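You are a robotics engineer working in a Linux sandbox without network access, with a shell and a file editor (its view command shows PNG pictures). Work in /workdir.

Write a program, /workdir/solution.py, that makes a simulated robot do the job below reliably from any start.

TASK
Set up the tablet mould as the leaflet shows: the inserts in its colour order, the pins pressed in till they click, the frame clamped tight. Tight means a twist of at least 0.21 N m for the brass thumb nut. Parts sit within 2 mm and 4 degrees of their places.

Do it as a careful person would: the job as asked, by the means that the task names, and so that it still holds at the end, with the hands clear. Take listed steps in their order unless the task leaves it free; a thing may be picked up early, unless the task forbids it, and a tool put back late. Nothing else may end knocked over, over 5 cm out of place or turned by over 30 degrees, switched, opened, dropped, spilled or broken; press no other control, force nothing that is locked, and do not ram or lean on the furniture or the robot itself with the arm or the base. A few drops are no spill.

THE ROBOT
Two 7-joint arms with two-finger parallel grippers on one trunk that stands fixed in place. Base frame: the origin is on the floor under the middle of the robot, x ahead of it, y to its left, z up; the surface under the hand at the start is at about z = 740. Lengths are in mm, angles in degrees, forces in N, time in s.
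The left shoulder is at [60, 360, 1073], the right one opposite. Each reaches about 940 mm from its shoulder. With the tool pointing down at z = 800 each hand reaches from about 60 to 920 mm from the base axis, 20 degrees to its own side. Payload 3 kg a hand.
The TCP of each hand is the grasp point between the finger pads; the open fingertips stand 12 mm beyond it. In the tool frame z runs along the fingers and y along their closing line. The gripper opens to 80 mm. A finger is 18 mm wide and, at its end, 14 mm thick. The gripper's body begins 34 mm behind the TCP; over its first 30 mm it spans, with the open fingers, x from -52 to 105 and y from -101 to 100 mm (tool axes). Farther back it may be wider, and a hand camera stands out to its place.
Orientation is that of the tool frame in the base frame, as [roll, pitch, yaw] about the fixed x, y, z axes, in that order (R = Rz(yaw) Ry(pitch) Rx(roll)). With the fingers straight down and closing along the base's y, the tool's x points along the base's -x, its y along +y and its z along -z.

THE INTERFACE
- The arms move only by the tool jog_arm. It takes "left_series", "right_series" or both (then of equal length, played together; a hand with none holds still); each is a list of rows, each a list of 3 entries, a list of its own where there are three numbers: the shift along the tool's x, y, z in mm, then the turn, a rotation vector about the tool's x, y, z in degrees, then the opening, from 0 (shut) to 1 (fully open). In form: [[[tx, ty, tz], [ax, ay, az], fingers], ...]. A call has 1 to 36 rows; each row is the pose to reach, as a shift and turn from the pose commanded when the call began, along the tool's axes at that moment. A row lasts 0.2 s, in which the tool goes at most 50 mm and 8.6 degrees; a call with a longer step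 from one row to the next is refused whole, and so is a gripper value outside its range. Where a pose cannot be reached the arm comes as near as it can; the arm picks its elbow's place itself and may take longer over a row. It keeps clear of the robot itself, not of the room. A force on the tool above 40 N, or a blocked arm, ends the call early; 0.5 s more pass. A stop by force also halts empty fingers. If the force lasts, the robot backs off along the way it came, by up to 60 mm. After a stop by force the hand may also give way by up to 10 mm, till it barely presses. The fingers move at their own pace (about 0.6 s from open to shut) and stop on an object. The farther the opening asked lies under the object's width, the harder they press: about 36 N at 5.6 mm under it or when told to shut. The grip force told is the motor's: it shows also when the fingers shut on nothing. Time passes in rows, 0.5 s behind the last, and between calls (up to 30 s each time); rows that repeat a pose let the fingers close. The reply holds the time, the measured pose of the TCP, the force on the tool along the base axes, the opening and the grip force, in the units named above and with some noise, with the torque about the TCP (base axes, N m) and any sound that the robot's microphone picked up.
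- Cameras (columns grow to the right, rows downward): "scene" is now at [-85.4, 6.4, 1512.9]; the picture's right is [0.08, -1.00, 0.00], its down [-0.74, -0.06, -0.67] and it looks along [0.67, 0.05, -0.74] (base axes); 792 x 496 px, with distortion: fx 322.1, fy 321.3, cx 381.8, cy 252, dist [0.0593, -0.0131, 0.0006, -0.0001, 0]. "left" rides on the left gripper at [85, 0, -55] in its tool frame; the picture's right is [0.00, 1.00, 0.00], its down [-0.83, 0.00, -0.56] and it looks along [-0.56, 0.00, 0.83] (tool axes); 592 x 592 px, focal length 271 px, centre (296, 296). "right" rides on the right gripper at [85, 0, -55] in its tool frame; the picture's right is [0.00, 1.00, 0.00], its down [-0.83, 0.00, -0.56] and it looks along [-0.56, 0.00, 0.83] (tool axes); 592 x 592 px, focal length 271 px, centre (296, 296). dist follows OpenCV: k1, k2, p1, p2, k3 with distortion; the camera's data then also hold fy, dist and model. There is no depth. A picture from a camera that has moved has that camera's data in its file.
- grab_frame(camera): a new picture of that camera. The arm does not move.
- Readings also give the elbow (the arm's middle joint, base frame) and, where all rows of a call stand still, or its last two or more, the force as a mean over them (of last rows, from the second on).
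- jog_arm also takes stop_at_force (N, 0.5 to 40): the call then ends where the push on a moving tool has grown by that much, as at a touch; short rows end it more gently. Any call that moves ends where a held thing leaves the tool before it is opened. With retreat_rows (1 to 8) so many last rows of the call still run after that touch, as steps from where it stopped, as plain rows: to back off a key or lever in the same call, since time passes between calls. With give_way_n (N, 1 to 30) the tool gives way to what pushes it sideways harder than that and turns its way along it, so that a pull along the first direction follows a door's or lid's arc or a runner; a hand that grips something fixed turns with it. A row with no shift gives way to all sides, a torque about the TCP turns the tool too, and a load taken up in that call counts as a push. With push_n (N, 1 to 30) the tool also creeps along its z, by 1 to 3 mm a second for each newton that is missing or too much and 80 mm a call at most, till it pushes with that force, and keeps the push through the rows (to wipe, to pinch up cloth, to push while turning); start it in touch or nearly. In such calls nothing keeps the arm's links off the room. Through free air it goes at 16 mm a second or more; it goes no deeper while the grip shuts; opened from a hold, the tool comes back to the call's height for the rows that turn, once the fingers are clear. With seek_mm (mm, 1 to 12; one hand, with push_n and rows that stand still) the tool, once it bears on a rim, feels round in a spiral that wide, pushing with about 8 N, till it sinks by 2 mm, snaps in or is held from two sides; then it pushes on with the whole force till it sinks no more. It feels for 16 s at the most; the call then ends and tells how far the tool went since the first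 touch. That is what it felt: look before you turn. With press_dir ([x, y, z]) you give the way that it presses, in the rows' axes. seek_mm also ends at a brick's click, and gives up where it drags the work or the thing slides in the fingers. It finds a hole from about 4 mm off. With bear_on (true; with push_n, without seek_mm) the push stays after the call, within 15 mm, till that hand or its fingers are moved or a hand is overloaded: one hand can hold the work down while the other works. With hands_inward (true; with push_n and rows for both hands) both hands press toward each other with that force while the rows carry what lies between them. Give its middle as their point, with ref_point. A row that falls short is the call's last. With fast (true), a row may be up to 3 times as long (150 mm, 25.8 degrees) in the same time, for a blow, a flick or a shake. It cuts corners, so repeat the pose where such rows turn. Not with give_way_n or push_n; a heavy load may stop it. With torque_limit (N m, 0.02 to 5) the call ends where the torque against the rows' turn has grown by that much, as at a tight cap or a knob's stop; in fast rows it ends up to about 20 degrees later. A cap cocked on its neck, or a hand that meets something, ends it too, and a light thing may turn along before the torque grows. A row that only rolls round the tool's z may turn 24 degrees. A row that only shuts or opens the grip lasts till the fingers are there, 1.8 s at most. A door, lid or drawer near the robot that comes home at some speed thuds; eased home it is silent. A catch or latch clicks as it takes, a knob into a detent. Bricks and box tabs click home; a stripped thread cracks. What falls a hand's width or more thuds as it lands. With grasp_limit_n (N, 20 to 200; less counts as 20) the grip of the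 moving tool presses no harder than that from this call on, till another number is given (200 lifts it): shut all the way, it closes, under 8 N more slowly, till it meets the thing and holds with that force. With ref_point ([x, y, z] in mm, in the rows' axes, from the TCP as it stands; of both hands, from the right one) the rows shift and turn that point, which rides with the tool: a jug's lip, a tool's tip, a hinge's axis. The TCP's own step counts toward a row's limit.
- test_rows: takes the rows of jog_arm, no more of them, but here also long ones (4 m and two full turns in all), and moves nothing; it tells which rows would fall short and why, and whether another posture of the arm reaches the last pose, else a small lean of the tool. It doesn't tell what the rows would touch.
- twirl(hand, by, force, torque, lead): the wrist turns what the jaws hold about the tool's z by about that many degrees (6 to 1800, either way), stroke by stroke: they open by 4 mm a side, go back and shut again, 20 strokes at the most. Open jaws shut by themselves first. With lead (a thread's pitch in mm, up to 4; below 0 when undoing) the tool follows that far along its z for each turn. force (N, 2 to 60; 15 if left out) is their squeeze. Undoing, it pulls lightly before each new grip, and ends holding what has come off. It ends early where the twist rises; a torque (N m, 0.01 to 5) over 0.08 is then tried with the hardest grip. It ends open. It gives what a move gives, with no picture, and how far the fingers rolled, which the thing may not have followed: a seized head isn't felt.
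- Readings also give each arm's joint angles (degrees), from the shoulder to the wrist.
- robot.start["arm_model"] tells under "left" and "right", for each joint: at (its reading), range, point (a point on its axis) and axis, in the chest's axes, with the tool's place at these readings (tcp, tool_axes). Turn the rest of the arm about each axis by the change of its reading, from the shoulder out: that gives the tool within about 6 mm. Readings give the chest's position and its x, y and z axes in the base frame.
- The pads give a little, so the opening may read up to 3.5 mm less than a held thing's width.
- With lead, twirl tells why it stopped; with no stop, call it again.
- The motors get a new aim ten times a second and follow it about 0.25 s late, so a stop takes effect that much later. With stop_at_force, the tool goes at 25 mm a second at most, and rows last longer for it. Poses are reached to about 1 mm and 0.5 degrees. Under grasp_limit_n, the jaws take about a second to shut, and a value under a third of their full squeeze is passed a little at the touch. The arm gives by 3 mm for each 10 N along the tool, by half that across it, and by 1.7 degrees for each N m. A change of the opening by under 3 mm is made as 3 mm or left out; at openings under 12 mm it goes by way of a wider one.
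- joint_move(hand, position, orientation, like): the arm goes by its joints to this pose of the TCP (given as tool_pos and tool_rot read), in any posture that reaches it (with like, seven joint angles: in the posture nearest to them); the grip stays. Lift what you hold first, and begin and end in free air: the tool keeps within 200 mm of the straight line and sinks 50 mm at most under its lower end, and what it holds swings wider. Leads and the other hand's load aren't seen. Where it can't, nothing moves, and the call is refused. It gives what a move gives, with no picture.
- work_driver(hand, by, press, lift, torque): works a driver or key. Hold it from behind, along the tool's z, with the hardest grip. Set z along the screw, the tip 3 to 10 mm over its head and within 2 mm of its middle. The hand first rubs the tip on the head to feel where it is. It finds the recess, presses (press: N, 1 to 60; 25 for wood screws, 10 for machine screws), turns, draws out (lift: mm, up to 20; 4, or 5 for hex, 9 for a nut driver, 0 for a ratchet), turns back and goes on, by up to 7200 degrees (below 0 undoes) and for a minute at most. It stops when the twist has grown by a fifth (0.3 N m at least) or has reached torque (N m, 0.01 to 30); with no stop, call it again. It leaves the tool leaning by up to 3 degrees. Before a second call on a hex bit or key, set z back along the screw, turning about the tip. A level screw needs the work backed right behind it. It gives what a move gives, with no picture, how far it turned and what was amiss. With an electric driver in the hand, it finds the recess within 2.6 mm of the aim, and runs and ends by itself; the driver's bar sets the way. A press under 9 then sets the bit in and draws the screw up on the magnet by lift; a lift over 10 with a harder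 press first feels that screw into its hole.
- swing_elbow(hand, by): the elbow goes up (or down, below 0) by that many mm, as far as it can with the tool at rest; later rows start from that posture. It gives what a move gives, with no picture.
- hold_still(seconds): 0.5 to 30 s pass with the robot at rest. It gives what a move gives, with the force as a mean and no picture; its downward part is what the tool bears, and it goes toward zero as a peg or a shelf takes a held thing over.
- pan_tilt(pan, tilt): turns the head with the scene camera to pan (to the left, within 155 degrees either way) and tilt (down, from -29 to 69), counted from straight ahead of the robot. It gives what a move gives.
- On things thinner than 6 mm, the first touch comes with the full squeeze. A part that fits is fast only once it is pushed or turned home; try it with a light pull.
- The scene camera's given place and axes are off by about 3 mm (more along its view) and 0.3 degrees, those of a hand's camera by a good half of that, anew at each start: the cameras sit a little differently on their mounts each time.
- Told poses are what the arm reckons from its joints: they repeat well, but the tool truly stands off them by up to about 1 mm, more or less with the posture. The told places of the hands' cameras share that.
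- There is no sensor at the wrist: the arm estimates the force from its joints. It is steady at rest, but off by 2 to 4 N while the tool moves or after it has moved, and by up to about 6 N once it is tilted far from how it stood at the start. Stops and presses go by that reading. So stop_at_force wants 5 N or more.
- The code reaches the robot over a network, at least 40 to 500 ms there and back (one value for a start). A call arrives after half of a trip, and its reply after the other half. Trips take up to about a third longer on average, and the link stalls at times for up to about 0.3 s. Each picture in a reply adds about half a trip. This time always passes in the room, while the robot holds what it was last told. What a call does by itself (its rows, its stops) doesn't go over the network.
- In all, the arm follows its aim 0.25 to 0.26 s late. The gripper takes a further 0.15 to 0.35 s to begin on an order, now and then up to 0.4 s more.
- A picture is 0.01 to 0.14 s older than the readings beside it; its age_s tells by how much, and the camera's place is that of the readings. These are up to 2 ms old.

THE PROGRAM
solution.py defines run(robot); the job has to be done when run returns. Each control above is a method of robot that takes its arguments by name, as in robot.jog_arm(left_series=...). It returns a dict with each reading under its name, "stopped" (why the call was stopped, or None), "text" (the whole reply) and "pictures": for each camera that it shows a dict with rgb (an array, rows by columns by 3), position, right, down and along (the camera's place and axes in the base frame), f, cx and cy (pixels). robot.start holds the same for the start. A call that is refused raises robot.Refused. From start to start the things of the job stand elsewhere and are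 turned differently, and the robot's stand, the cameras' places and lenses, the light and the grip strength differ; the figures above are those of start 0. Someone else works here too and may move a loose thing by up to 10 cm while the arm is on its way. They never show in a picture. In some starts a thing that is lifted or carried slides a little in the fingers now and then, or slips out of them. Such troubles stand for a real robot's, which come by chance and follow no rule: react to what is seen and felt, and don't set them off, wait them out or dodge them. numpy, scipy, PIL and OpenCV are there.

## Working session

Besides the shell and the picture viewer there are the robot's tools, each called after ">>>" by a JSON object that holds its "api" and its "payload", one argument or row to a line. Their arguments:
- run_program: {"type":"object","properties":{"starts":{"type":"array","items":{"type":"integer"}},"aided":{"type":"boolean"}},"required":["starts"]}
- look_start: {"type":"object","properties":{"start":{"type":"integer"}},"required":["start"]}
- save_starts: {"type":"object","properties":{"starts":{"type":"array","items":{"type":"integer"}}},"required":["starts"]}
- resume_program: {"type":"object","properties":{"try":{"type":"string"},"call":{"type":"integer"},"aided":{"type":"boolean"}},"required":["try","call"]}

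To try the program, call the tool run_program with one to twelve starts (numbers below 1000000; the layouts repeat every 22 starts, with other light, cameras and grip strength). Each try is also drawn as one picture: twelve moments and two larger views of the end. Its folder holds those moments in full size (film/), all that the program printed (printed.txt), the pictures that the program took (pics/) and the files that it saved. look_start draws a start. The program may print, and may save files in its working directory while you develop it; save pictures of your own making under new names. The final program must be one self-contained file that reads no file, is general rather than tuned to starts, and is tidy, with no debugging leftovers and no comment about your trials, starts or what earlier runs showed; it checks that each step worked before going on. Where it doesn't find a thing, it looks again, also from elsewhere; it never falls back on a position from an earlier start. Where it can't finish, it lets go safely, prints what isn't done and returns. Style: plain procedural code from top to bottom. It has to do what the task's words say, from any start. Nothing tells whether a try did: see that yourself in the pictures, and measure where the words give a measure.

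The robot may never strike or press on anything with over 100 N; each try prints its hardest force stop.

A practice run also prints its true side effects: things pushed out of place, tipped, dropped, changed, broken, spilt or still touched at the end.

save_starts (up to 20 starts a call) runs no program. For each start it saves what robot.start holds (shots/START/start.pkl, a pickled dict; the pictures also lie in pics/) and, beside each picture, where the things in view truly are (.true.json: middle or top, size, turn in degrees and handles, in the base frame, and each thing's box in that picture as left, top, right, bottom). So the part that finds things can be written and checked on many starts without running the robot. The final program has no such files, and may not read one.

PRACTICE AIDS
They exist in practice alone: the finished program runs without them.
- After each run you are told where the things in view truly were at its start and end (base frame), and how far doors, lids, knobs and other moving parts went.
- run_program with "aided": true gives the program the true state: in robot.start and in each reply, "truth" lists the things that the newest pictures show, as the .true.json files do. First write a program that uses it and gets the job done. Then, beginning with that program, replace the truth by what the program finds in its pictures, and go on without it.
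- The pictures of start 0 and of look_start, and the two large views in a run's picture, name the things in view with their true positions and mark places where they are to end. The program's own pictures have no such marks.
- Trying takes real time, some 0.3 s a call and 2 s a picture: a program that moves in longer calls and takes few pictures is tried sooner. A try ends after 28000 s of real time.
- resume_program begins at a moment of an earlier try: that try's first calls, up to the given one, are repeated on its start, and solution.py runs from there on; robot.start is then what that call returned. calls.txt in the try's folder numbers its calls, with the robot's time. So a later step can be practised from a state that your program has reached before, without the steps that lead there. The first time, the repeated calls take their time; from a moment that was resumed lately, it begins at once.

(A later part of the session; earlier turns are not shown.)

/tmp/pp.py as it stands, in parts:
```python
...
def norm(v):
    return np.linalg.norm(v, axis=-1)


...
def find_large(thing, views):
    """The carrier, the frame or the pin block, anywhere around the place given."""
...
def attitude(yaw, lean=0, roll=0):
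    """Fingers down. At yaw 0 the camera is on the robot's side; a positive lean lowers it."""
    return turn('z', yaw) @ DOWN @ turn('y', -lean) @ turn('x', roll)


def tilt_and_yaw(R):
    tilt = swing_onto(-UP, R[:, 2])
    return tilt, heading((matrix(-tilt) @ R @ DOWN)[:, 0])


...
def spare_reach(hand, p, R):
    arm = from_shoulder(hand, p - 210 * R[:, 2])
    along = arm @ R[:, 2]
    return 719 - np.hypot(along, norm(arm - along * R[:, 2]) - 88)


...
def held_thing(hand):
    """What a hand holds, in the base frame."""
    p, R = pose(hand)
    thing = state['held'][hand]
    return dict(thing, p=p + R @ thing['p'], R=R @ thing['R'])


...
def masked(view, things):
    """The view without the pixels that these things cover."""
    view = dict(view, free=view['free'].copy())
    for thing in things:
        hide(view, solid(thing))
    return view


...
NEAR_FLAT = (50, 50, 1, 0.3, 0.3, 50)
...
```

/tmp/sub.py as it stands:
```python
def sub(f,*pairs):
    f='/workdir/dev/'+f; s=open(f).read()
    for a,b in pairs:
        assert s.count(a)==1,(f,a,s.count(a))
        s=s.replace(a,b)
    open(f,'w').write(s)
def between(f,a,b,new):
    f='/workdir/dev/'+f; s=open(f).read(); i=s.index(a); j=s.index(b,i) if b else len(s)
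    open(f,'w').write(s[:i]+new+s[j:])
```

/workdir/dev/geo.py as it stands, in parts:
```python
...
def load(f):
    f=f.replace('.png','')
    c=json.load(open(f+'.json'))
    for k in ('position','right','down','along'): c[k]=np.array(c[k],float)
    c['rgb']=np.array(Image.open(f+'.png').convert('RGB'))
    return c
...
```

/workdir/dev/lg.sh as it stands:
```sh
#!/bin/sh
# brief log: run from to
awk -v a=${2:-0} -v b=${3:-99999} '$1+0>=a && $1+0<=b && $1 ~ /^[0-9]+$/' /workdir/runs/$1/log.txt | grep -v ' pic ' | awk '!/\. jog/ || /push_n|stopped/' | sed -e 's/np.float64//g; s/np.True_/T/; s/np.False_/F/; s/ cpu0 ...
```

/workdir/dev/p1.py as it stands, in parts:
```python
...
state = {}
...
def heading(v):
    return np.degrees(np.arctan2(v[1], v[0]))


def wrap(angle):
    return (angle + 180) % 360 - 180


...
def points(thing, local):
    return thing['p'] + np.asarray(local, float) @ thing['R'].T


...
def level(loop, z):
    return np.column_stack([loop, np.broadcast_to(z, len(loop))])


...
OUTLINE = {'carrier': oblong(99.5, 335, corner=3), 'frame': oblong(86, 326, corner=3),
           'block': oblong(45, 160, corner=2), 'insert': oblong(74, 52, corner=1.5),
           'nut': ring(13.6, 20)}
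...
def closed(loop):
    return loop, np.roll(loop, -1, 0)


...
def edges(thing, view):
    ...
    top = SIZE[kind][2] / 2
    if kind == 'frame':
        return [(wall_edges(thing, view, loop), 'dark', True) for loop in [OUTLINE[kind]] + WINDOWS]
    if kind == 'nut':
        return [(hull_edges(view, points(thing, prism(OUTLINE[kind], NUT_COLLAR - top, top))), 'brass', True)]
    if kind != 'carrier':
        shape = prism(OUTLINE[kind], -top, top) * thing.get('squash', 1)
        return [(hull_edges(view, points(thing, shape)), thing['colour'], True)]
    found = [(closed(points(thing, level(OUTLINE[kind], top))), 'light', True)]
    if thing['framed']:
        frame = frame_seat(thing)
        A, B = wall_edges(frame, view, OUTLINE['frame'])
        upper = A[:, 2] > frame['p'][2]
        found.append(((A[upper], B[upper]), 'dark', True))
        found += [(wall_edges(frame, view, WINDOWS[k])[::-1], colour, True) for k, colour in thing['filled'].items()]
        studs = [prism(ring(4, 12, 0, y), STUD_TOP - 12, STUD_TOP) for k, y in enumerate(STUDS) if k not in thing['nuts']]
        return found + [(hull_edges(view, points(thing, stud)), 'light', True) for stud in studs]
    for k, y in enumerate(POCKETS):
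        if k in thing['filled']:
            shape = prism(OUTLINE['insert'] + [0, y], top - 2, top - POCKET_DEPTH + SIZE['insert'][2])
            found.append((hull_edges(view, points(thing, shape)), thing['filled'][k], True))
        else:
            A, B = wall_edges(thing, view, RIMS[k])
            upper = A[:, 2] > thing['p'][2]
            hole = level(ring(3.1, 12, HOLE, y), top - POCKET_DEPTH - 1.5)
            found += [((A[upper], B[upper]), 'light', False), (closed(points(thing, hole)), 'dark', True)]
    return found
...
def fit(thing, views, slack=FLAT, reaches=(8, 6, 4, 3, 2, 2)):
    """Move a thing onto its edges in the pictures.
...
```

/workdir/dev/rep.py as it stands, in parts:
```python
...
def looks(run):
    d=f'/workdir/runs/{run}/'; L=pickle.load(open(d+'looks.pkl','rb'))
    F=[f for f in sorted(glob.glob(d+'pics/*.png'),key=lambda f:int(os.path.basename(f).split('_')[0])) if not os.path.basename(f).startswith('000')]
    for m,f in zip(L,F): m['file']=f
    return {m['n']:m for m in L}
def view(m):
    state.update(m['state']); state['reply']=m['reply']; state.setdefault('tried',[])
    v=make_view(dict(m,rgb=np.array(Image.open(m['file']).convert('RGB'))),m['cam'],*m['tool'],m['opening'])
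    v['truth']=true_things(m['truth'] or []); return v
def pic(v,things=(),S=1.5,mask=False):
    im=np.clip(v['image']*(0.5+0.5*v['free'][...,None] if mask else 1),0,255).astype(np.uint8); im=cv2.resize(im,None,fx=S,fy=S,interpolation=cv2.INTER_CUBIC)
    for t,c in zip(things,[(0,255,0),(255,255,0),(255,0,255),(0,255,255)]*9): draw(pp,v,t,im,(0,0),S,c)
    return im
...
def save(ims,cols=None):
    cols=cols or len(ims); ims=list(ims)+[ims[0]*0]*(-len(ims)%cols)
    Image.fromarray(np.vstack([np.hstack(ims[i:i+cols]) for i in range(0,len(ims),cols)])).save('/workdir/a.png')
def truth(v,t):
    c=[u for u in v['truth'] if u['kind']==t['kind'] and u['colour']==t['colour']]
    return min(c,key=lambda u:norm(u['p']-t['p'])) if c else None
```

View /workdir/a.png

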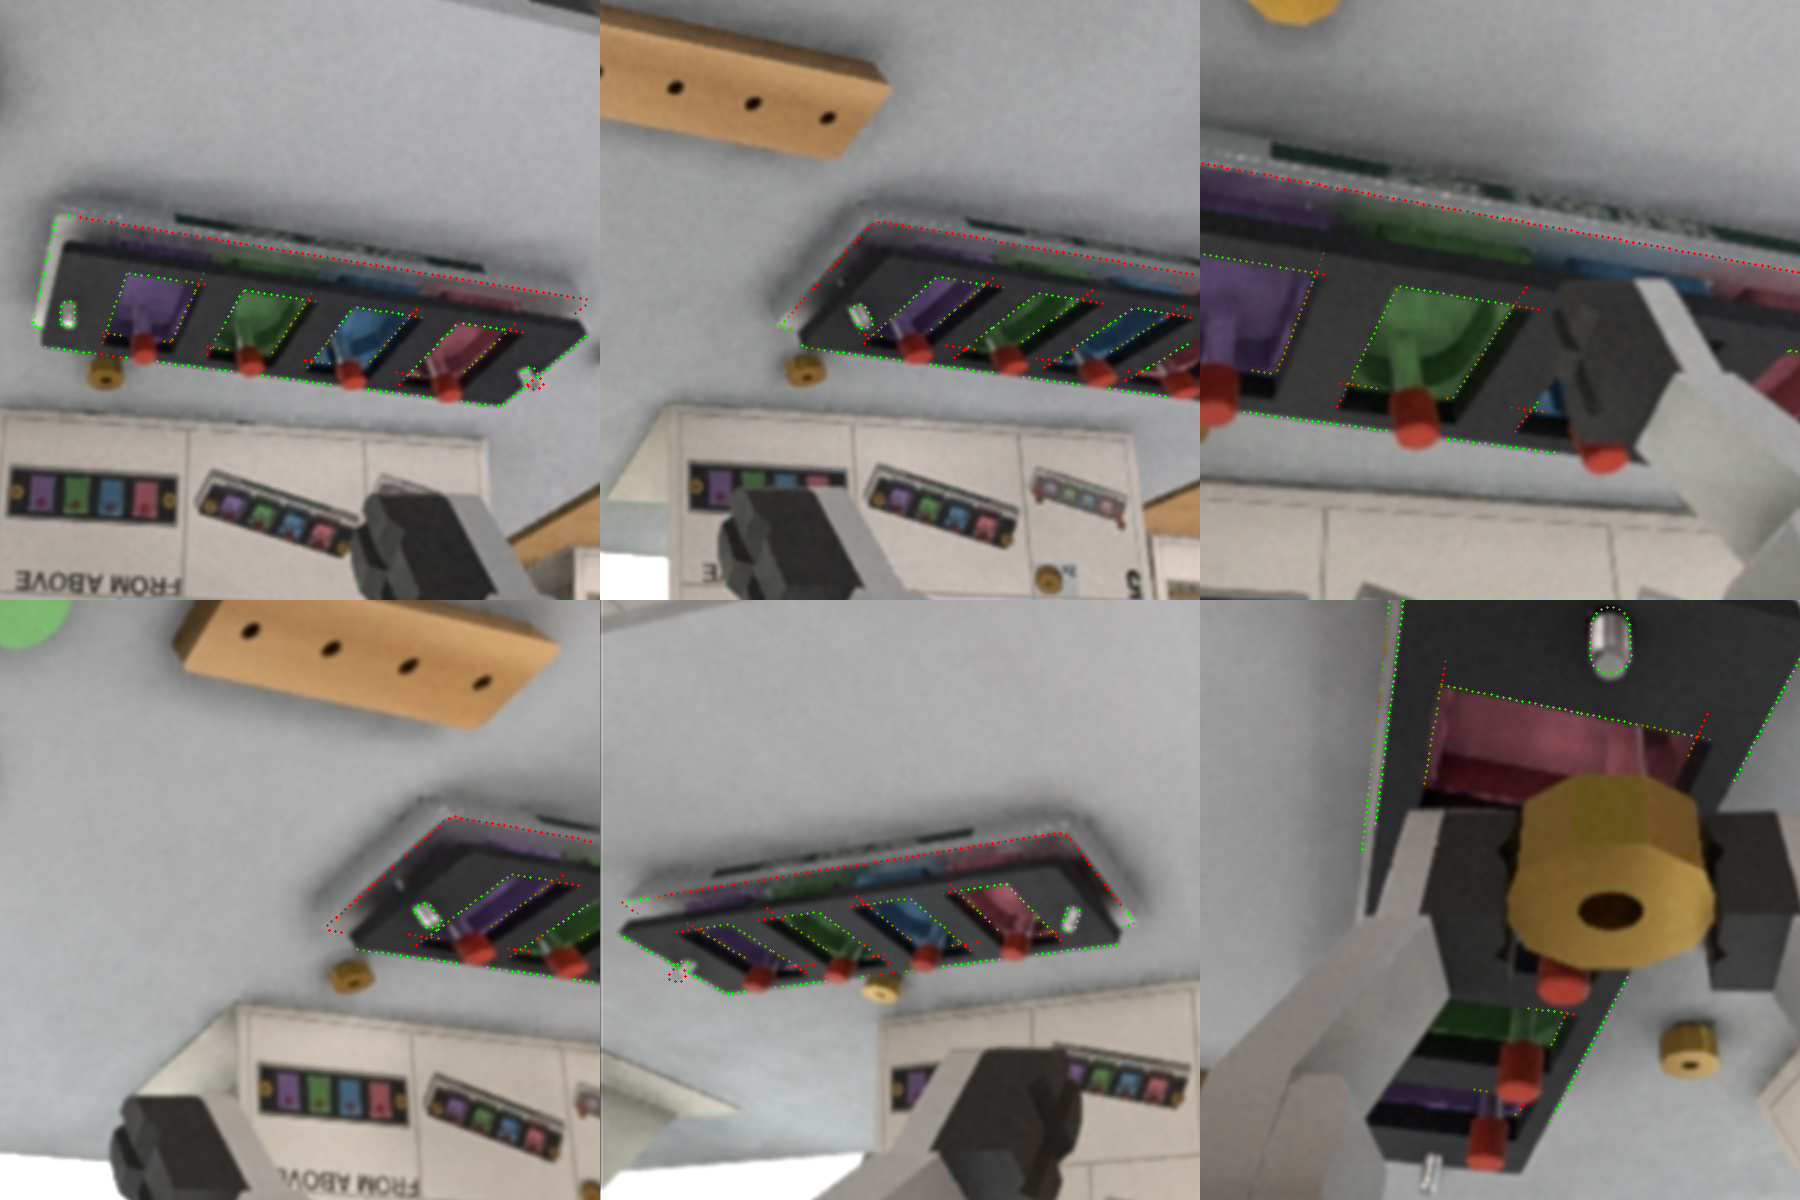

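```bash
cd /workdir; cat > /tmp/e.py <<'E'
exec(open('/tmp/sub.py').read())
sub('p1.py',("""    found = [(closed(points(thing, level(OUTLINE[kind], top))), 'light', True)]
    if thing['framed']:""","""    if thing['framed']:"""),
("        found.append(((A[upper], B[upper]), 'dark', True))\n","        found = [((A[upper], B[upper]), 'dark', True)]\n"),
("""for stud in studs]
    for k, y""","""for stud in studs]
    found = [(closed(points(thing, level(OUTLINE[kind], top))), 'light', True)]
    for k, y"""))
E
python3 /tmp/e.py
cat > /tmp/x.py <<'E'
exec(open('/workdir/dev/rep.py').read())
for run in ('016_start0','016_start17','016_start19'):
  L=looks(run); G=[]
  for n,m in L.items():
    c=m['state']['carrier']
    if not (c['framed'] or ('inspect' in m['callers'] and 'set_frame' in m['callers'])): continue
    if run[-2:]=='17' and n>347: continue
    v=view(m); c=dict(state['carrier'],framed=True); T=truth(v,c)
    if m['cam'] in state['held']: v=masked(v,[held_thing(m['cam'])])
    f=fit(c,[v],NEAR_FLAT)
    if 'survey' in m['callers']:
        G.append(v)
        if len(G)==4:
            f=find_large(dict(c,p=c['p']+[40,60,0]),G); print('  survey %.2f'%f['match'],f['p']-T['p'],'%.1f'%(wrap(2*(heading(f['R'][:,0])-heading(T['R'][:,0])))/2),heading(f['R'][:,0])); G=[]
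        continue
    print(run[4:],n,m['callers'][2:5],'%.2f'%f['match'],f['p']-T['p'],'%.1f'%(wrap(2*(heading(f['R'][:,0])-heading(T['R'][:,0])))/2))
E
python3 /tmp/x.py; W=170 dev/lg.sh 016_start17 318 372
```

```text
start0 366 ['look_at', 'inspect', 'g'] 0.70 [-1.   0.7 -0.6] 0.1
start0 368 ['look_at', 'inspect', 'g'] 0.71 [-0.9  0.5 -0.6] 0.2
start0 371 ['look_at', 'close_look', 'g'] 0.00 [-0.4  1.3  0. ] 0.1
start0 373 ['look_at', 'close_look', 'g'] 0.00 [-0.9  1.7 -0.6] 0.2
start0 376 ['take', 'g', 'fetch'] 0.00 [-0.4  1.9 -0.5] 0.2
start0 389 ['look_at', 'close_look', 'g'] 0.65 [-1.2  0.5 -0.7] -0.0
start0 391 ['look_at', 'close_look', 'g'] 0.00 [-0.4  0.5 -0.4] 0.2
start0 394 ['take', 'g', 'fetch'] 0.00 [-0.5 -0.1 -0.5] 0.3
start0 403 ['line_up', 'g', 'start_nut'] 0.83 [-1.1  0.1 -0.8] -0.0
  survey 0.71 [-2.4  0.6 -0.3] 0.3 0.3189561835234894
  survey 0.68 [-1.4  1.  -0.2] 0.5 0.45337010914640286
  survey 0.73 [-1.5  0.8 -0.3] 0.4 0.42062013495155204
  survey 0.69 [-2.1  0.9 -0.2] 0.5 0.49636991679874637
start17 322 ['look_at', 'inspect', 'g'] 0.79 [-1.5  0.6 -0.8] 0.0
start17 324 ['look_at', 'inspect', 'g'] 0.74 [-1.3  0.2 -0.7] 0.1
start17 327 ['look_at', 'close_look', 'g'] 0.00 [-1.8  0.4 -0.8] 0.4
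start17 329 ['look_at', 'close_look', 'g'] 0.76 [-1.3  0.7  0. ] 0.2
start17 332 ['take', 'g', 'fetch'] 0.00 [-0.6 -1.   0.6] 0.3
start17 345 ['look_at', 'close_look', 'g'] 0.75 [-1.4  0.7 -1.6] 0.0
start17 347 ['look_at', 'close_look', 'g'] 0.00 [-1.7  0.8 -0.9] 0.1
start19 370 ['look_at', 'inspect', 'g'] 0.69 [-0.3 -0.1  0.1] 0.2
start19 372 ['look_at', 'inspect', 'g'] 0.70 [-0.2 -0.3 -0.1] 0.2
start19 375 ['look_at', 'close_look', 'g'] 0.00 [-0.2  0.1  0. ] 0.1
start19 377 ['look_at', 'close_look', 'g'] 0.00 [-1.5  0.   0. ] 0.7
start19 380 ['take', 'g', 'fetch'] 0.00 [-0.1  1.3  0.2] -0.1
start19 393 ['look_at', 'close_look', 'g'] 0.67 [-0.5  0.3 -0.1] 0.2
start19 395 ['look_at', 'close_look', 'g'] 0.00 [-0.6  0.1  0.1] 0.5
start19 398 ['take', 'g', 'fetch'] 0.00 [-0.7 -0.3 -0.1] 0.5
start19 406 ['line_up', 'g', 'start_nut'] 0.83 [ 0.1 -0.1 -0. ] 0.1
  survey 0.72 [-0.3  0.4 -0.2] 0.1 0.07836662464981649
  survey 0.71 [-0.4 -0.2 -0.2] 0.0 0.04694477968944225
  survey 0.73 [-1.1 -0.1 -0.4] 0.2 0.18141906979185093
  survey 0.71 [-0.7  0.3 -0.4] 0.0 0.04811712420990047
 324 576.8 = inspect frame[638.9 45.7 776. ] h0 s-0 m0.68 ERR[-0.1 -0.3 -1. ] dy0.0 tilt0
 324 576.8 = locate (T, 'carrier[639. 46. 751.] h-0 s0 m0.81 ERR[-1. 1. 0.] dy-0.0 tilt0', '0.67')
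 324 576.8 draw_near (0,)
 324 576.8 draw_near (1,)
 324 576.8 start_nut (0,)
 324 576.8 draw_near (0,)
 325 581.4 close_look ('right', 'nut[ 709.4 -170.4 748. ] h-3 s-0 m0.96 ERR[ 0.4 -0.4 0. ]')
 329 588.0 = locate (T, 'carrier[639. 44. 751.] h0 s0 m0.81 ERR[-1. -1. 0.] dy0.1 tilt0', '0.60')
 329 588.0 = close_look nut[ 709.4 -170.6 748. ] h-3 s0 m0.85 ERR[ 0.4 -0.6 0. ]
 330 588.0 = choose right [ 709.4 -170.6 756. ] cost 25.1 st (0, 0, 8) op 44 tilt 0 yaw 72 RELAY
 330 588.0 take 
 337 601.4 lay_down 
 343 614.5 close_look ('left', 'nut[530. -70. 748.] h0 s0 m0.00 ERR[-179. 100. 0.]')
 347 622.0 = locate (T, 'carrier[796.5 85.6 751. ] h2 s0 m0.81 ERR[156.5 40.6 0. ] dy2.5 tilt0', '0.54')
 347 622.0 = close_look nut[530.2 -71.1 747.9] h9 s0 m0.87 ERR[-0.8 -0.1 -0.1]
 348 622.0 = choose left [530.2 -71.1 755.9] cost 25.1 st (0, 0, 8) op 44 tilt 0 yaw -81 RELAY
 348 622.0 take 
 355 636.3 lay_down 
 358 642.6 . jog l 9 [530.4 -69.8 754.9] y-90.1 t0.3 F [-1.6 -3.4 0.2] w 27.4 {'stop_at_force': 7}  9 (left hand): the force on the tool changed by as much as was asked
 361 651.3 close_look ('right', 'nut[530. -70. 748.] h0 s0 m0.00 ERR[-1. 1. 0.]')
 365 658.1 = close_look nut[531.3 -70.1 748. ] h-6 s0 m0.87 ERR[ 0.3 -0.1 -0. ]
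 367 662.5 = choose left [531.3 -70.1 756. ] cost 25.1 st (0, 0, 8) op 44 tilt 0 yaw -81 RELAY
 367 662.5 take 
```

```bash
cd /workdir; W=170 dev/lg.sh 016_start3 36 66; echo; W=170 dev/lg.sh 016_start3 300 392
```

```text
 36 53.8 . jog l 14 [683.1 138.1 782.8] y2.6 t0.6 F [-6.7 3.4 17.5] w 40.3 {'push_n': 18} 
 37 55.0 = press_on ((-1.2932228529932672), '')
 41 59.3 = inspect insert[682. 138.7 763.1] h2 s-0 m0.81 ERR[ 0. -0.3 0.1] dy0.5 tilt0
 41 59.3 = locate (T, 'carrier[686.5 37.5 751. ] h3 s0 m0.75 ERR[0.5 0.5 0. ] dy0.5 tilt0', '0.89')
 41 59.3 = hole_lead 0.73
 41 59.3 set_insert (1, 'blue')
 41 59.3 close_look ('left', 'insert[596.3 414.3 749. ] h8 s-0 m0.99 ERR[ 0.3 -0.7 0. ] dy0.8 tilt0')
 45 64.7 = hole_lead -0.96
 45 64.7 = close_look insert[596.3 414.2 749.1] h-172 s0 m0.97 ERR[ 0.3 -0.8 0.1] dy0.6 tilt0
 46 64.7 = choose left [596.3 414.2 760.1] cost 1.5 st (0, 0, 9) op 68 tilt 0 yaw 8 direct
 46 64.7 take 
 48 67.1 !! take RuntimeError('the blue insert has moved')
 48 67.1 !! set_insert RuntimeError('the blue insert has moved')
 48 67.1 free_hands 
 49 68.5 survey ((40, -50, 12),)
 57 77.0 = survey {'left': array([0.1, 1.2, 0.1]), 'right': array([ 1.2, -0.4, -1. ])}
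 57 77.0 set_insert (1, 'blue')
 58 84.2 close_look ('left', 'insert[676.1 353.2 749.1] h0 s-0 m0.98 ERR[0.1 0.2 0.1] dy0.2 tilt0')
 62 89.8 = hole_lead -0.95
 62 89.8 = close_look insert[675.6 352.3 749. ] h-180 s0 m0.96 ERR[-0.4 -0.7 0. ] dy0.0 tilt0
 63 89.8 = choose left [675.6 352.3 760. ] cost 1.5 st (0, 0, 9) op 68 tilt 0 yaw 0 direct
 63 89.8 take 

 304 485.6 survey ((40, -50, 12),)
 312 496.2 = survey {'left': array([0.1, 1.2, 0.1]), 'right': array([ 1.2, -0.4, -1. ])}
 312 496.2 set_pin 
 313 503.9 close_look ('left', 'pin[578.9 307.6 747.3] h122 s-3 m0.84 ERR[-1.1 -0.4 1.3] tilt84')
 317 509.0 = close_look pin[579.9 307.5 744.9] h121 s-5 m0.67 ERR[-0.1 -0.5 -1.1] tilt84
 318 509.0 = choose left [576.3 313.5 753. ] cost 5.2 st (7, 0, 0) op 25 tilt 0 yaw -59 direct
 318 509.0 take 
 325 518.7 hand_over 
 329 526.0 = measure_hold ('pin[570.1 9. 876.4] h90 s-63 m0.95 ERR[ 0.1 -1. 0.4] tilt27', array([-7.2, -0.1, 8.5]))
 336 534.4 = measure_hold ('pin[570.9 9. 876. ] h90 s-64 m0.83 ERR[-0.1 -1. -0. ] tilt27', array([10.6, 0. , 19.7]))
 337 538.9 line_up 
 340 542.0 = measure_hold ('pin[706.6 -64.5 827.2] h-155 s-90 m0.90 ERR[-1.4 -0.5 0.2] tilt1', array([10.5, 0. , 19.8]))
 340 542.0 = locate (F, 'carrier[684.6 37.1 751.2] h2 s0 m0.56 ERR[-1.4 0.1 0.2] dy0.4 tilt0', '0.33')
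 340 542.0 !! line_up RuntimeError('the carrier is no longer where it was')
 340 542.0 !! set_pin RuntimeError('the carrier is no longer where it was')
 340 542.0 free_hands 
 341 544.0 lay_down 
 346 553.3 survey ((-10, 50, -12),)
 354 563.2 = survey {'left': array([0.1, 1.2, 0.1]), 'right': array([ 1.2, -0.4, -1. ])}
 354 563.2 set_pin 
 355 571.2 close_look ('right', 'pin[ 741.5 -269.8 748. ] h-85 s-7 m0.94 ERR[-1.5 2.2 2. ] tilt84')
 359 576.5 = close_look pin[ 742.9 -270.9 746.5] h-88 s-4 m0.86 ERR[-0.1 1.1 0.5] tilt84
 360 576.5 = choose right [ 743.1 -277.9 753. ] cost 2.4 st (7, 0, 0) op 25 tilt 0 yaw 92 direct
 360 576.5 take 
 367 587.6 hand_over 
 371 594.1 = measure_hold ('pin[568.3 -11.3 879.7] h-90 s-63 m0.86 ERR[-0.7 -0.3 -0.3] tilt26', array([-7.8, 0.2, 5.8]))
 378 602.0 = measure_hold ('pin[568. -11.1 879.4] h-89 s-63 m0.82 ERR[-0. -0.1 0.4] tilt26', array([ 9.7, 0. , 20.4]))
 379 606.3 line_up 
 382 610.3 = measure_hold ('pin[705.5 -63.8 827.1] h174 s-90 m0.89 ERR[-0.5 0.2 0.1] tilt1', array([ 9.7, 0. , 20.6]))
 382 610.3 = locate (False, 'carrier[683.3 37.8 751.5] h2 s0 m0.61 ERR[-2.7 0.8 0.5] dy0.5 tilt0', '0.00')
 382 610.3 !! line_up RuntimeError('the carrier is no longer where it was')
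 382 610.3 !! set_pin RuntimeError('the carrier is no longer where it was')
 382 610.3 free_hands 
 383 612.3 lay_down 
 388 621.3 survey ((70, 20, 0),)
```

```bash
cd /workdir; cat > /tmp/x.py <<'E'
exec(open('/workdir/dev/rep.py').read())
ims=[]
L=looks('016_start3')
for n in (340,382,467):
    v=view(L[n]); c=state['carrier']; t,y=tilt_and_yaw(v['R']); print(n,v['hand'],y,c['pinned'])
    ims.append(pic(masked(v,[held_thing(v['hand'])]),[c],1.0,True))
save(ims,3)
E
python3 /tmp/x.py; grep -n -B6 'falls short' runs/016_start3/log.txt | cut -c1-220 | head -60; grep -n 'stopped in row\|above' runs/016_start3/log.txt | grep -v "as much as" | cut -c1-260
```

```text
340 right 63.17236149443006 [0, 1, 2]
382 left -38.48263394172066 [0, 1, 2]
467 left -38.4449107701362 [0, 1, 2]
391- 254  397.8    . jog l 1 [703.8   4.4 790.7] y-39.4 t31.4 F [0.2 0.  0.2] w 31.1    
392- 255  399.0    . jog l 3 [704.6   4.6 839.5] y-39.4 t31.4 F [ 0.8 -0.1 -0.7] w 31.1    
393- 255  399.0  press_pin (2,)
394- 256  400.8    . jog l 7 [714.3  -4.6 859.4] y-39.5 t5.2 F [-0.1 -0.5 -0.3] w 79.9    
395- 257  401.5    . jog l 2 [714.8  -4.3 859.7] y-39.4 t5.3 F [-0.5 -0.3 -0.6] w 79.9    
396- 258  402.3    . jog l 2 [714.8  -4.3 859.7] y-39.4 t5.3 F [-0.5 -0.4 -0.5] w 79.9    
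397: 258  402.3    !! inspect RuntimeError('the left hand falls short')
398: 258  402.3    !! press_pin RuntimeError('the left hand falls short')
--
456- 295  468.4      = measure_hold ('pin[569.5  -8.5 878. ] h-90 s-62 m0.86 ERR[-0.5 -0.5  0. ] tilt29', array([10.7,  0. , 18. ])) cpu0.3
457- 296  472.8      . jog r 16 [ 400.1 -499.5  940.1] y0.1 t0.4 F [-0.7  1.   0.2] w 28.9    
458- 296  472.8    line_up 
459- 297  474.7      . jog l 8 [693.8 -57.8 863.6] y-113.5 t31.7 F [-0.5 -1.1  0.2] w 14.1    
460- 298  475.5      . jog l 2 [693.8 -57.8 863.5] y-113.5 t31.8 F [-0.4 -0.9  0.2] w 14.1    
461- 299  476.2      . jog l 2 [693.7 -57.8 863.5] y-113.5 t31.8 F [-0.3 -0.9  0.2] w 14.1    
462: 299  476.2      !! line_up RuntimeError('the left hand falls short')
463: 299  476.2    !! set_pin RuntimeError('the left hand falls short')
226: 136  204.4    . jog l 8 [689.9 -64.4 775.4] y-177.5 t0.9 F [-0.3  0.1 -0.3] w 45.1 {'push_n': 14}  stopped in row 4 (left hand): the force on the tool passed its limit at 40 N (the readings are from after the stop); the commanded pose is now the mea 
283: 176  273.4    . jog l 6 [699.1 140.4 791.1] y-58.4 t30.8 F [ 0.2 -0.4 -0.3] w 14.1 {'push_n': 25, 'seek_mm': 4} {'the left tool went since the first touch': [0.5, -0.3, -11.8], 'heard': 'snap'} stopped in row 6 (left hand): it sank and bears again, or is 
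334: 213  334.2    . jog l 6 [702.4  72.6 791.1] y-56.9 t30.6 F [0.9 0.1 2.4] w 14.1 {'push_n': 25, 'seek_mm': 4} {'the left tool went since the first touch': [0.1, 0.1, -11.0], 'heard': 'snap'} stopped in row 6 (left hand): it sank and bears again, or is held
390: 253  396.8    . jog l 6 [703.9   4.5 790.8] y-39.4 t31.4 F [-0.3  1.3  1.4] w 14.1 {'push_n': 25, 'seek_mm': 4} {'the left tool went since the first touch': [-0.3, -0.1, -13.8], 'heard': 'snap'} stopped in row 6 (left hand): it sank and bears again, or is
```

View /workdir/a.png

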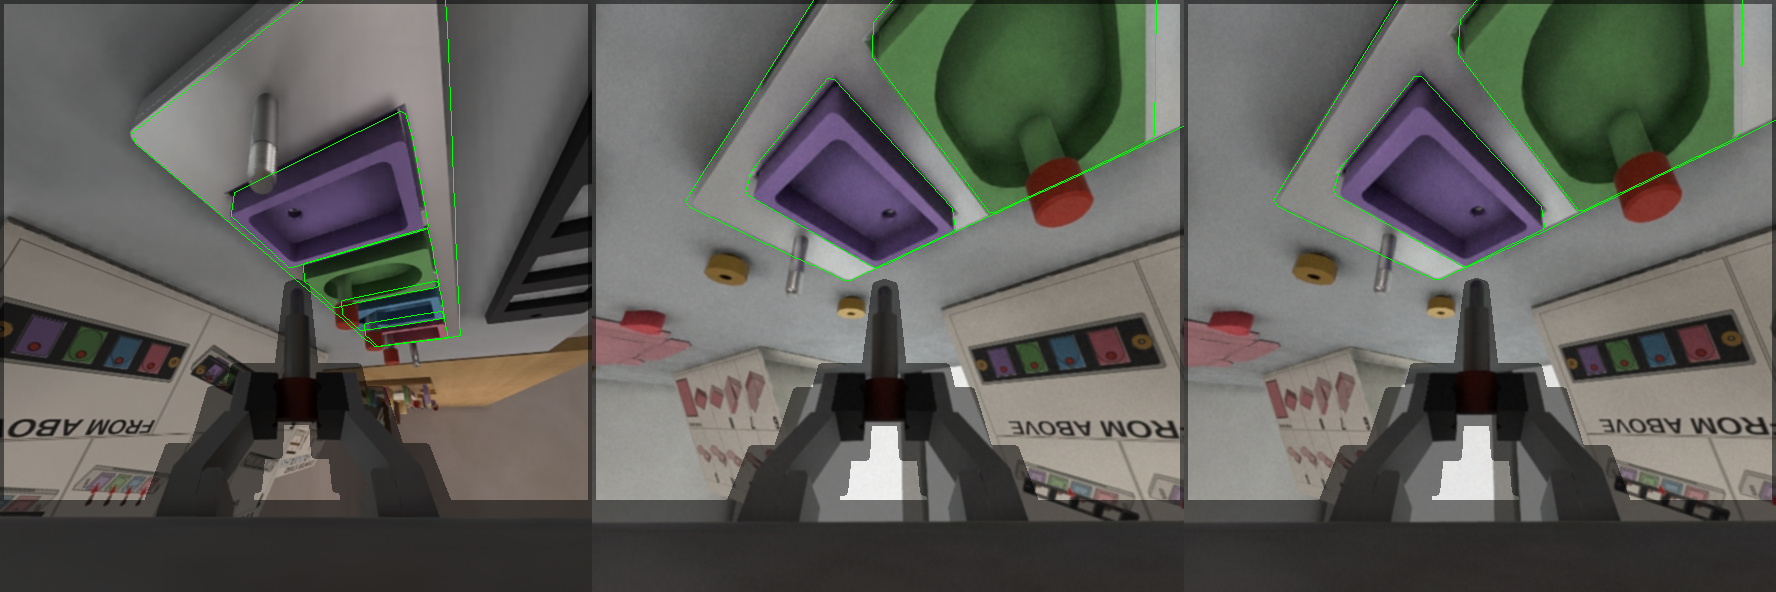

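```bash
cd /workdir; cat > /tmp/x.py <<'E'
exec(open('/workdir/dev/rep.py').read())
S=pickle.load(open('/workdir/shots/0/start.pkl','rb'))
for j in S['arm_model']['left']['joints'] if 'joints' in S['arm_model']['left'] else S['arm_model']['left']: print(j)
print(S['arm_model']['left'].keys())
E
python3 /tmp/x.py; ls runs/016_start3; grep -n "^25[5-8]\|^29[6-9]" runs/016_start3/calls.txt | cut -c1-600; sed -n 380,392p runs/016_start3/log.txt | cut -c1-200;  sed -n 218,232p runs/016_start3/log.txt | cut -c1-330
```

```text
at
range
point
axis
slides
tcp
tool_axes
dict_keys(['at', 'range', 'point', 'axis', 'slides', 'tcp', 'tool_axes'])
calls.txt
film
film.png
log.txt
looks.pkl
map.pkl
pics
printed.txt
solution.py
255:255 399.0 s jog_arm
256:256 400.8 s jog_arm
257:257 401.5 s jog_arm
258:258 402.3 s jog_arm
296:296 472.8 s jog_arm
297:297 474.7 s jog_arm
298:298 475.5 s jog_arm
299:299 476.2 s jog_arm
 247  385.8      = measure_hold ('pin[705.8   3.5 826.8] h126 s-89 m0.93 ERR[-0.2 -1.5 -0.2] tilt2', array([ 9.4, -0. , 20.3])) cpu0.2
 247  385.8      = locate (np.True_, 'carrier[685.9  35.5 751. ] h3 s0 m0.70 ERR[-0.1 -1.5  0. ] dy0.6 tilt0', '0.49') cpu0.1
 248  388.1      . jog l 6 [704.    4.5 849. ] y-38.6 t30.9 F [-0.1 -0.3 -0.4] w 14.1    
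 249  388.1      pic left
 249  388.1      = measure_hold ('pin[705.8   2.8 826.7] h-107 s-90 m0.91 ERR[ 0.8 -1.2 -0.3] tilt1', array([ 9.3, -0. , 20.4])) cpu0.2
 249  388.1      = locate (np.True_, 'carrier[685.8  36.4 751. ] h2 s0 m0.70 ERR[-0.2 -0.6  0. ] dy0.5 tilt0', '0.57') cpu0.8
 249  388.1    = line_up [703.3   4.8 794.3] cpu1.5
 250  390.6    . jog l 4 [702.7   4.2 809.8] y-38.7 t30.5 F [-0.3  1.4  1.2] w 14.1    
 251  391.6    . jog l 2 [703.7   5.8 810.3] y-39.1 t30.8 F [0.  0.7 0.4] w 14.1    
 252  392.6    . jog l 2 [703.9   4.6 810.4] y-39.1 t30.8 F [0.4 0.8 0.3] w 14.1    
 253  396.8    . jog l 6 [703.9   4.5 790.8] y-39.4 t31.4 F [-0.3  1.3  1.4] w 14.1 {'push_n': 25, 'seek_mm': 4} {'the left tool went since the first touch': [-0.3, -0.1, -13.8], 'heard': 'snap'} stop
 254  397.8    . jog l 1 [703.8   4.4 790.7] y-39.4 t31.4 F [0.2 0.  0.2] w 31.1    
 255  399.0    . jog l 3 [704.6   4.6 839.5] y-39.4 t31.4 F [ 0.8 -0.1 -0.7] w 31.1    
 131  199.0      . jog l 15 [688.7 -63.8 826.4] y-177.5 t0.3 F [-0.8 -0.1  0.1] w 45.1    
 132  199.9      . jog l 2 [689.9 -63.8 824.1] y-177.4 t0.3 F [-0.5 -0.4 -0.3] w 45.1    
 133  199.9      pic left
 133  199.9      = measure_hold ('insert[690.3 -63.8 812.9] h2 s0 m0.99 ERR[ 0.3  0.2 -0.1] dy0.4 tilt0', array([ 0.4, -0.1, 11.2])) cpu0.1
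 133  199.9      = locate (np.True_, 'carrier[686.4  37.9 751. ] h3 s0 m0.70 ERR[0.4 0.9 0. ] dy0.6 tilt0', '0.72') cpu0.6
 133  199.9    = line_up [690.7 -64.  774.2] cpu0.8
 134  202.2    . jog l 4 [691.3 -63.1 784.9] y-177.4 t0.7 F [ 0.3 -1.   0.2] w 45.1    
 135  203.1    . jog l 2 [690.4 -64.2 784.8] y-177.4 t0.7 F [ 0.7 -0.7 -0.1] w 45.1    
 136  204.4    . jog l 8 [689.9 -64.4 775.4] y-177.5 t0.9 F [-0.3  0.1 -0.3] w 45.1 {'push_n': 14}  stopped in row 4 (left hand): the force on the tool passed its limit at 40 N (the readings are from after the stop); the commanded pose is now the mea 
 137  205.9    . jog l 1 [690.6 -62.8 776.7] y-177.6 t1.4 F [-2.4  5.9  2.9] w 52.5    
 137  205.9    press_on 
 138  206.8      . jog l 2 [690.4 -65.4 798.8] y-177.6 t0.9 F [ 0.2 -0.2  0.1] w 54.0    
 139  207.8      . jog l 2 [691.7 -63.7 799.8] y-177.0 t0.9 F [ 0.1 -0.6 -0.3] w 40.0    
 140  208.6      . jog l 1 [691.6 -63.7 799.8] y-177.0 t0.9 F [ 0.  -0.7 -0.2] w 40.0    
 141  212.0      . jog l 14 [691.8 -63.5 782.6] y-177.0 t0.4 F [-5.5  3.9 17.9] w 40.7 {'push_n': 18}   
```

```bash
cd /workdir; cat > /tmp/x.py <<'E'
exec(open('/workdir/dev/rep.py').read())
S=pickle.load(open('/workdir/shots/0/start.pkl','rb'))
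for k,v in S['arm_model']['left'].items(): print(k,np.array(v).tolist())
L=looks('016_start3')
for n in (247,249,261,262):
    if n in L: print(n,L[n]['cam'],L[n]['reply']['left_joint angles'],L[n]['reply']['left_elbow'],L[n]['reply']['left_tool_pos'])
for p,R in (((714.8,-4.3,859.7),attitude(-39.4,5.3)),((714.8,-4.3,859.7),attitude(-39.4,0)),((693.8,-57.8,863.6),attitude(-113.5,-31.7)),((693.8,-57.8,863.6),attitude(-113.5,31.7))):
    print(spare_reach('left',np.array(p),R))
print([k for k in L[249]['reply']])
E
python3 /tmp/x.py; sed -n 440,460p runs/016_start3/log.txt | cut -c1-200
```

```text
at [3.88, -6.36, 3.27, 131.34, 0.45, 54.98, 6.86]
range [[-164.0, 164.0], [-99.0, 99.0], [-164.0, 164.0], [6.0, 174.0], [-164.0, 164.0], [-33.0, 179.0], [-209.0, 119.0]]
point [[60.0, 360.0, 0.0], [60.0, 360.0, 0.0], [25.0, 362.4, 314.1], [106.4, 352.1, 323.2], [465.6, 308.2, 170.6], [465.6, 308.2, 170.6], [553.0, 297.6, 63.6]]
axis [[0.0, 0.0, -1.0], [0.0676, 0.9977, 0.0], [0.1106, -0.0075, -0.9938], [0.1242, 0.9922, 0.0063], [-0.8134, 0.0981, 0.5734], [0.1197, 0.9928, -0.0001], [-0.0005, 0.0002, 1.0]]
slides [False, False, False, False, False, False, False]
tcp [553.1, 297.6, -36.4]
tool_axes [[-1.0, 0.0002, -0.0005], [0.0002, 1.0, -0.0002], [0.0005, -0.0002, -1.0]]
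247 left [163.3, -59.2, -130.7, 96.0, -38.7, 24.9, -26.6] [364.0, 386.1, 1189.2] [705.4, 5.1, 849.1]
249 left [163.7, -58.4, -131.5, 96.9, -76.5, 23.0, 35.1] [362.9, 384.1, 1192.1] [704.0, 4.5, 849.0]
261 left [76.8, -81.8, -68.3, 152.1, -80.2, 85.6, 63.5] [64.0, 678.0, 1148.0] [469.7, 369.9, 1008.3]
262 right [76.8, -81.8, -68.3, 152.1, -80.2, 85.6, 63.5] [64.0, 678.0, 1148.0] [469.7, 369.9, 1008.3]
76.27921947087805
57.67372320392815
19.955573028129606
58.14997754529384
['stopped', 'time_s', 'left_tool_pos', 'left_tool_rot', 'left_contact_force', 'left_ft_torque', 'left_gripper_width', 'left_finger_force', 'left_joint angles', 'left_elbow', 'right_tool_pos', 'right_tool_rot', 'right_contact_force', 'right_ft_torque', 'right_gripper_width', 'right_finger_force', 'right_joint angles', 'right_elbow', "left joints allow a turn about the tool's z of", 'chest position', 'chest axes', 'head pan, tilt', 'stops so far']
 282  447.7      . jog r 1 [ 616.4 -171.8  754.9] y99.5 t0.2 F [-0.2  0.9 -0.9] w 8.9    
 283  449.3      . jog r 5 [ 616.3 -173.   767. ] y99.6 t0.2 F [-0.4 -0.3 -1.7] w 8.9    
 284  450.6      . jog r 4 [ 616.1 -173.1  824.6] y99.6 t0.2 F [ 1.1 -0.2 -1.8] w 8.9    
 284  450.6    hand_over 
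 285  457.0      . jog r 29 [569.1 -20.8 875.4] y-89.9 t58.7 F [ 0.   0.6 -0.4] w 8.9    
 286  460.8      . jog l 16 [568.1  53.8 927.8] y-90.3 t58.6 F [1.5 1.1 0.3] w 36.3    
 287  460.8      pic right
 288  460.8      pic left
 288  460.8      = measure_hold ('pin[568.5  -8.9 877.8] h-90 s-62 m0.86 ERR[-0.5 -0.9 -0.2] tilt29', array([ 7.9, -0.1,  8.8])) cpu0.4
 289  462.6      . jog l 3 [569.   25.7 910.7] y-89.8 t58.2 F [ 0.4 -0.4 -0.1] w 36.3    
 290  464.5      . jog l 7 [569.4   2.5 896.7] y-89.8 t58.2 F [-0.1 -1.1 -0.3] w 36.3 {'stop_at_force': 8}   
 291  465.7      . jog l 1 [569.1   1.3 896.6] y-89.7 t58.2 F [-1.5 -1.  -0.3] w 14.1    
 292  466.9      . jog r 1 [569.  -20.4 875.5] y-90.0 t58.7 F [-2.2  1.  -0.1] w 28.9    
 293  468.4      . jog r 5 [568.5 -71.8 906.8] y-90.0 t58.7 F [-1.1  0.9 -1. ] w 28.9    
 294  468.4      pic left
 295  468.4      pic right
 295  468.4      = measure_hold ('pin[569.5  -8.5 878. ] h-90 s-62 m0.86 ERR[-0.5 -0.5  0. ] tilt29', array([10.7,  0. , 18. ])) cpu0.3
 296  472.8      . jog r 16 [ 400.1 -499.5  940.1] y0.1 t0.4 F [-0.7  1.   0.2] w 28.9    
 296  472.8    line_up 
 297  474.7      . jog l 8 [693.8 -57.8 863.6] y-113.5 t31.7 F [-0.5 -1.1  0.2] w 14.1    
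 298  475.5      . jog l 2 [693.8 -57.8 863.5] y-113.5 t31.8 F [-0.4 -0.9  0.2] w 14.1    
```

```bash
cd /workdir; cat > /tmp/x.py <<'E'
exec(open('/workdir/dev/rep.py').read())
np.set_printoptions(precision=0)
for run in ('016_start3','016_start0'):
  L=looks(run); last=-99
  for n,m in L.items():
    if n-last<9: continue
    last=n; h=m['cam']; t,y=tilt_and_yaw(m['tool'][1])
    if n<360: print(n,h[0],np.round(m['reply'][h+'_joint angles']).astype(int),np.round(m['reply'][h+'_elbow']).astype(int),m['tool'][0].astype(int),int(y),int(norm(t)))
print(m['reply']['stops so far'])
E
python3 /tmp/x.py
```

```text
3 l [ -1 -34 -10 165  -6  33  -6] [ -48  373 1381] [ 429  419 1009] 0 14
13 l [  7  17  20 128 -70  20  90] [ 222  310 1352] [573  66 910] 0 30
28 l [ -8  43  31 101 -30  44  40] [ 331  356 1255] [679 138 822] 2 0
39 l [-13  44  38  96 -34  51   4] [ 332  368 1253] [694 130 860] -35 0
48 l [-35  28  28 128 -26  29  20] [ 254  451 1319] [596 414 814] 7 0
57 r [  9 -18 -18 151   0  32 -21] [  42 -389 1398] [ 510 -420 1010] 12 14
75 l [-126  -50  144   92   36   50 -173] [ 265  157 1227] [683  72 824] -177 0
86 l [-112  -62  121   86   56   66  -40] [ 239  110 1184] [697  62 859] -37 0
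95 l [-102  -52  111  134   72   51  -27] [ 190  114 1244] [544 319 815] 14 0
105 l [-122  -57  141   80   39   57 -167] [ 263  134 1192] [689   4 824] -177 0
116 l [-113  -66  122   75   56   69  -34] [ 245  106 1162] [699  -5 860] -39 0
125 l [-142  -64  128   83   54   61 -114] [ 341  224 1168] [771 363 815] -87 0
144 l [-117  -72  122   58   57   74  -27] [ 265  112 1126] [702 -73 859] -42 0
154 r [  4  48  11  87 -11  46 -48] [ 348 -322 1223] [ 748 -191  807] 68 0
163 l [ -45   47   71  129   40   20 -114] [ 291  479 1270] [570  52 926] -89 58
174 l [ -5  37  25 113  26  13 -70] [ 311  347 1282] [699 140 848] -58 29
185 r [ -7  39  15  95 -12  47  45] [ 322 -371 1268] [ 740 -293  860] -31 0
198 r [-29  45  59 122  57  21  51] [ 317 -422 1265] [572 -19 875] -89 57
210 l [ 62  49 -44 102  86  41 -91] [ 242  145 1238] [702  72 848] -56 30
219 l [ 65  65 -61  82  58  68   9] [ 254  116 1171] [717  74 859] 12 0
235 r [-50  87  70 123 -49  18 -56] [ 324 -551 1061] [572 -19 874] 89 61
247 l [ 163  -59 -131   96  -39   25  -27] [ 364  386 1189] [705   5 849] -68 29
261 l [ 77 -82 -68 152 -80  86  64] [  64  678 1148] [ 469  369 1008] 12 15
271 l [ 52  56 -35  73  33  61  23] [ 283  154 1193] [719   6 860] 10 0
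287 r [-121  -33  141  121  102   68   41] [ 221 -192 1303] [568 -20 875] -89 58
307 l [ 66 -59 -65 153 -67  64  58] [  26  621 1267] [ 470  370 1010] 12 14
317 l [ 116  -52 -107  125  -64   57   10] [ 246  565 1246] [591 298 860] -37 0
328 l [ 131  -86 -109  123  -56   20  -48] [ 325  550 1069] [570  20 874] -89 57
340 r [-21  53  46 105 -33  17 -28] [ 349 -409 1217] [706 -65 849] 63 30
349 l [ 35 -55 -59 160 -52  52   6] [ -91  554 1288] [ 419  469 1010] -11 15
359 r [ -7  42  18  90 -16  50 -21] [ 332 -367 1253] [ 754 -260  860] 38 0
3 l [ -4 -34  -7 165  -3  33  -8] [ -47  364 1382] [ 429  419 1010] 0 15
13 l [  6  18  26 127 -70  23  92] [ 226  306 1349] [561  37 910] 0 30
30 l [ -26   60   59   98  -59   59 -125] [ 356  427 1193] [668 109 824] -179 0
42 l [-12  46  41  95 -37  53   8] [ 337  363 1246] [686 101 860] -35 0
51 l [-50  26  46 139 -43  28 -59] [ 230  468 1330] [536 347 814] -90 0
60 l [  3  47  29  92 -29  48  44] [ 339  306 1234] [672  43 823] 0 0
71 l [  0  48  35  88 -32  54   6] [ 341  314 1233] [685  33 859] -38 0
80 l [-14  28  26 126 -24  30  34] [ 277  379 1316] [593 232 814] 3 0
90 l [ 11  52  28  81 -28  53  47] [ 342  266 1209] [673 -24 830] 0 0
101 l [  9  54  33  76 -30  59   6] [ 345  269 1204] [684 -35 859] -41 0
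110 l [-23  47  28  95 -28  46  -8] [ 332  435 1237] [738 346 815] -25 0
128 l [ 19  62  31  59 -30  66   4] [ 341  217 1158] [ 683 -102  859] -43 0
137 l [ -3  33  39 126 -39  33  -6] [ 290  322 1301] [490  26 808] -70 0
146 l [-38  56  67 127  40  13  61] [ 327  471 1226] [558  20 874] 89 58
158 r [  54   43  -38  104   79   45 -104] [ 258 -178 1258] [690 -95 847] 69 30
168 r [ 52  57 -64 103  60  61   0] [ 292 -180 1216] [ 698 -377  860] -35 0
183 r [  44   27  -22  122   97   58 -141] [ 234 -233 1318] [559 -19 874] 89 58
195 l [-25  48  44 112 -29  14 -28] [ 332  423 1242] [691 111 849] -59 29
206 r [ 32  20   2 126  -1  34  52] [ 218 -260 1341] [523 -53 859] -17 0
220 r [-10  32  37 122  82  38  37] [ 287 -351 1308] [558 -19 875] -90 61
232 l [ 26  38   2 104  54  19 -82] [ 291  243 1272] [689  43 848] -59 30
243 l [ 139   34 -136  158   33   37  -12] [   3  234 1369] [ 470  369 1010] 12 15
253 l [ 58  27 -47 128  33  38 -53] [ 214  226 1328] [591 266 859] -39 0
265 l [  37   26  -13  122   94   54 -140] [ 239  249 1323] [557  20 874] -89 56
277 r [ 25  39   4 103  46  18 -74] [ 294 -243 1268] [689 -25 849] 60 29
287 r [ 31  58 -33  68  31  62  26] [ 343 -240 1183] [ 806 -228  861] -29 0
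306 r [ 44  41 -38 102  32  48  21] [ 278 -218 1270] [ 702 -241  860] -29 0
321 r [ 32  26  -8 122  92  53  40] [ 245 -258 1322] [559 -19 875] -90 57
333 l [ 48  41 -24 102  73  30 -90] [ 262  185 1261] [691  42 848] -60 30
342 l [ 61  57 -48  82  46  62  16] [ 257  132 1198] [706  45 859] 11 0
358 l [ 66  56 -47  86  46  58   6] [ 236  118 1204] [671   8 845] 0 0Traceback (most recent call last):
  File "/tmp/x.py", line 9, in <module>
    print(m['reply']['stops so far'])
          ~~~~~~~~~~^^^^^^^^^^^^^^^^
KeyError: 'stops so far'
```

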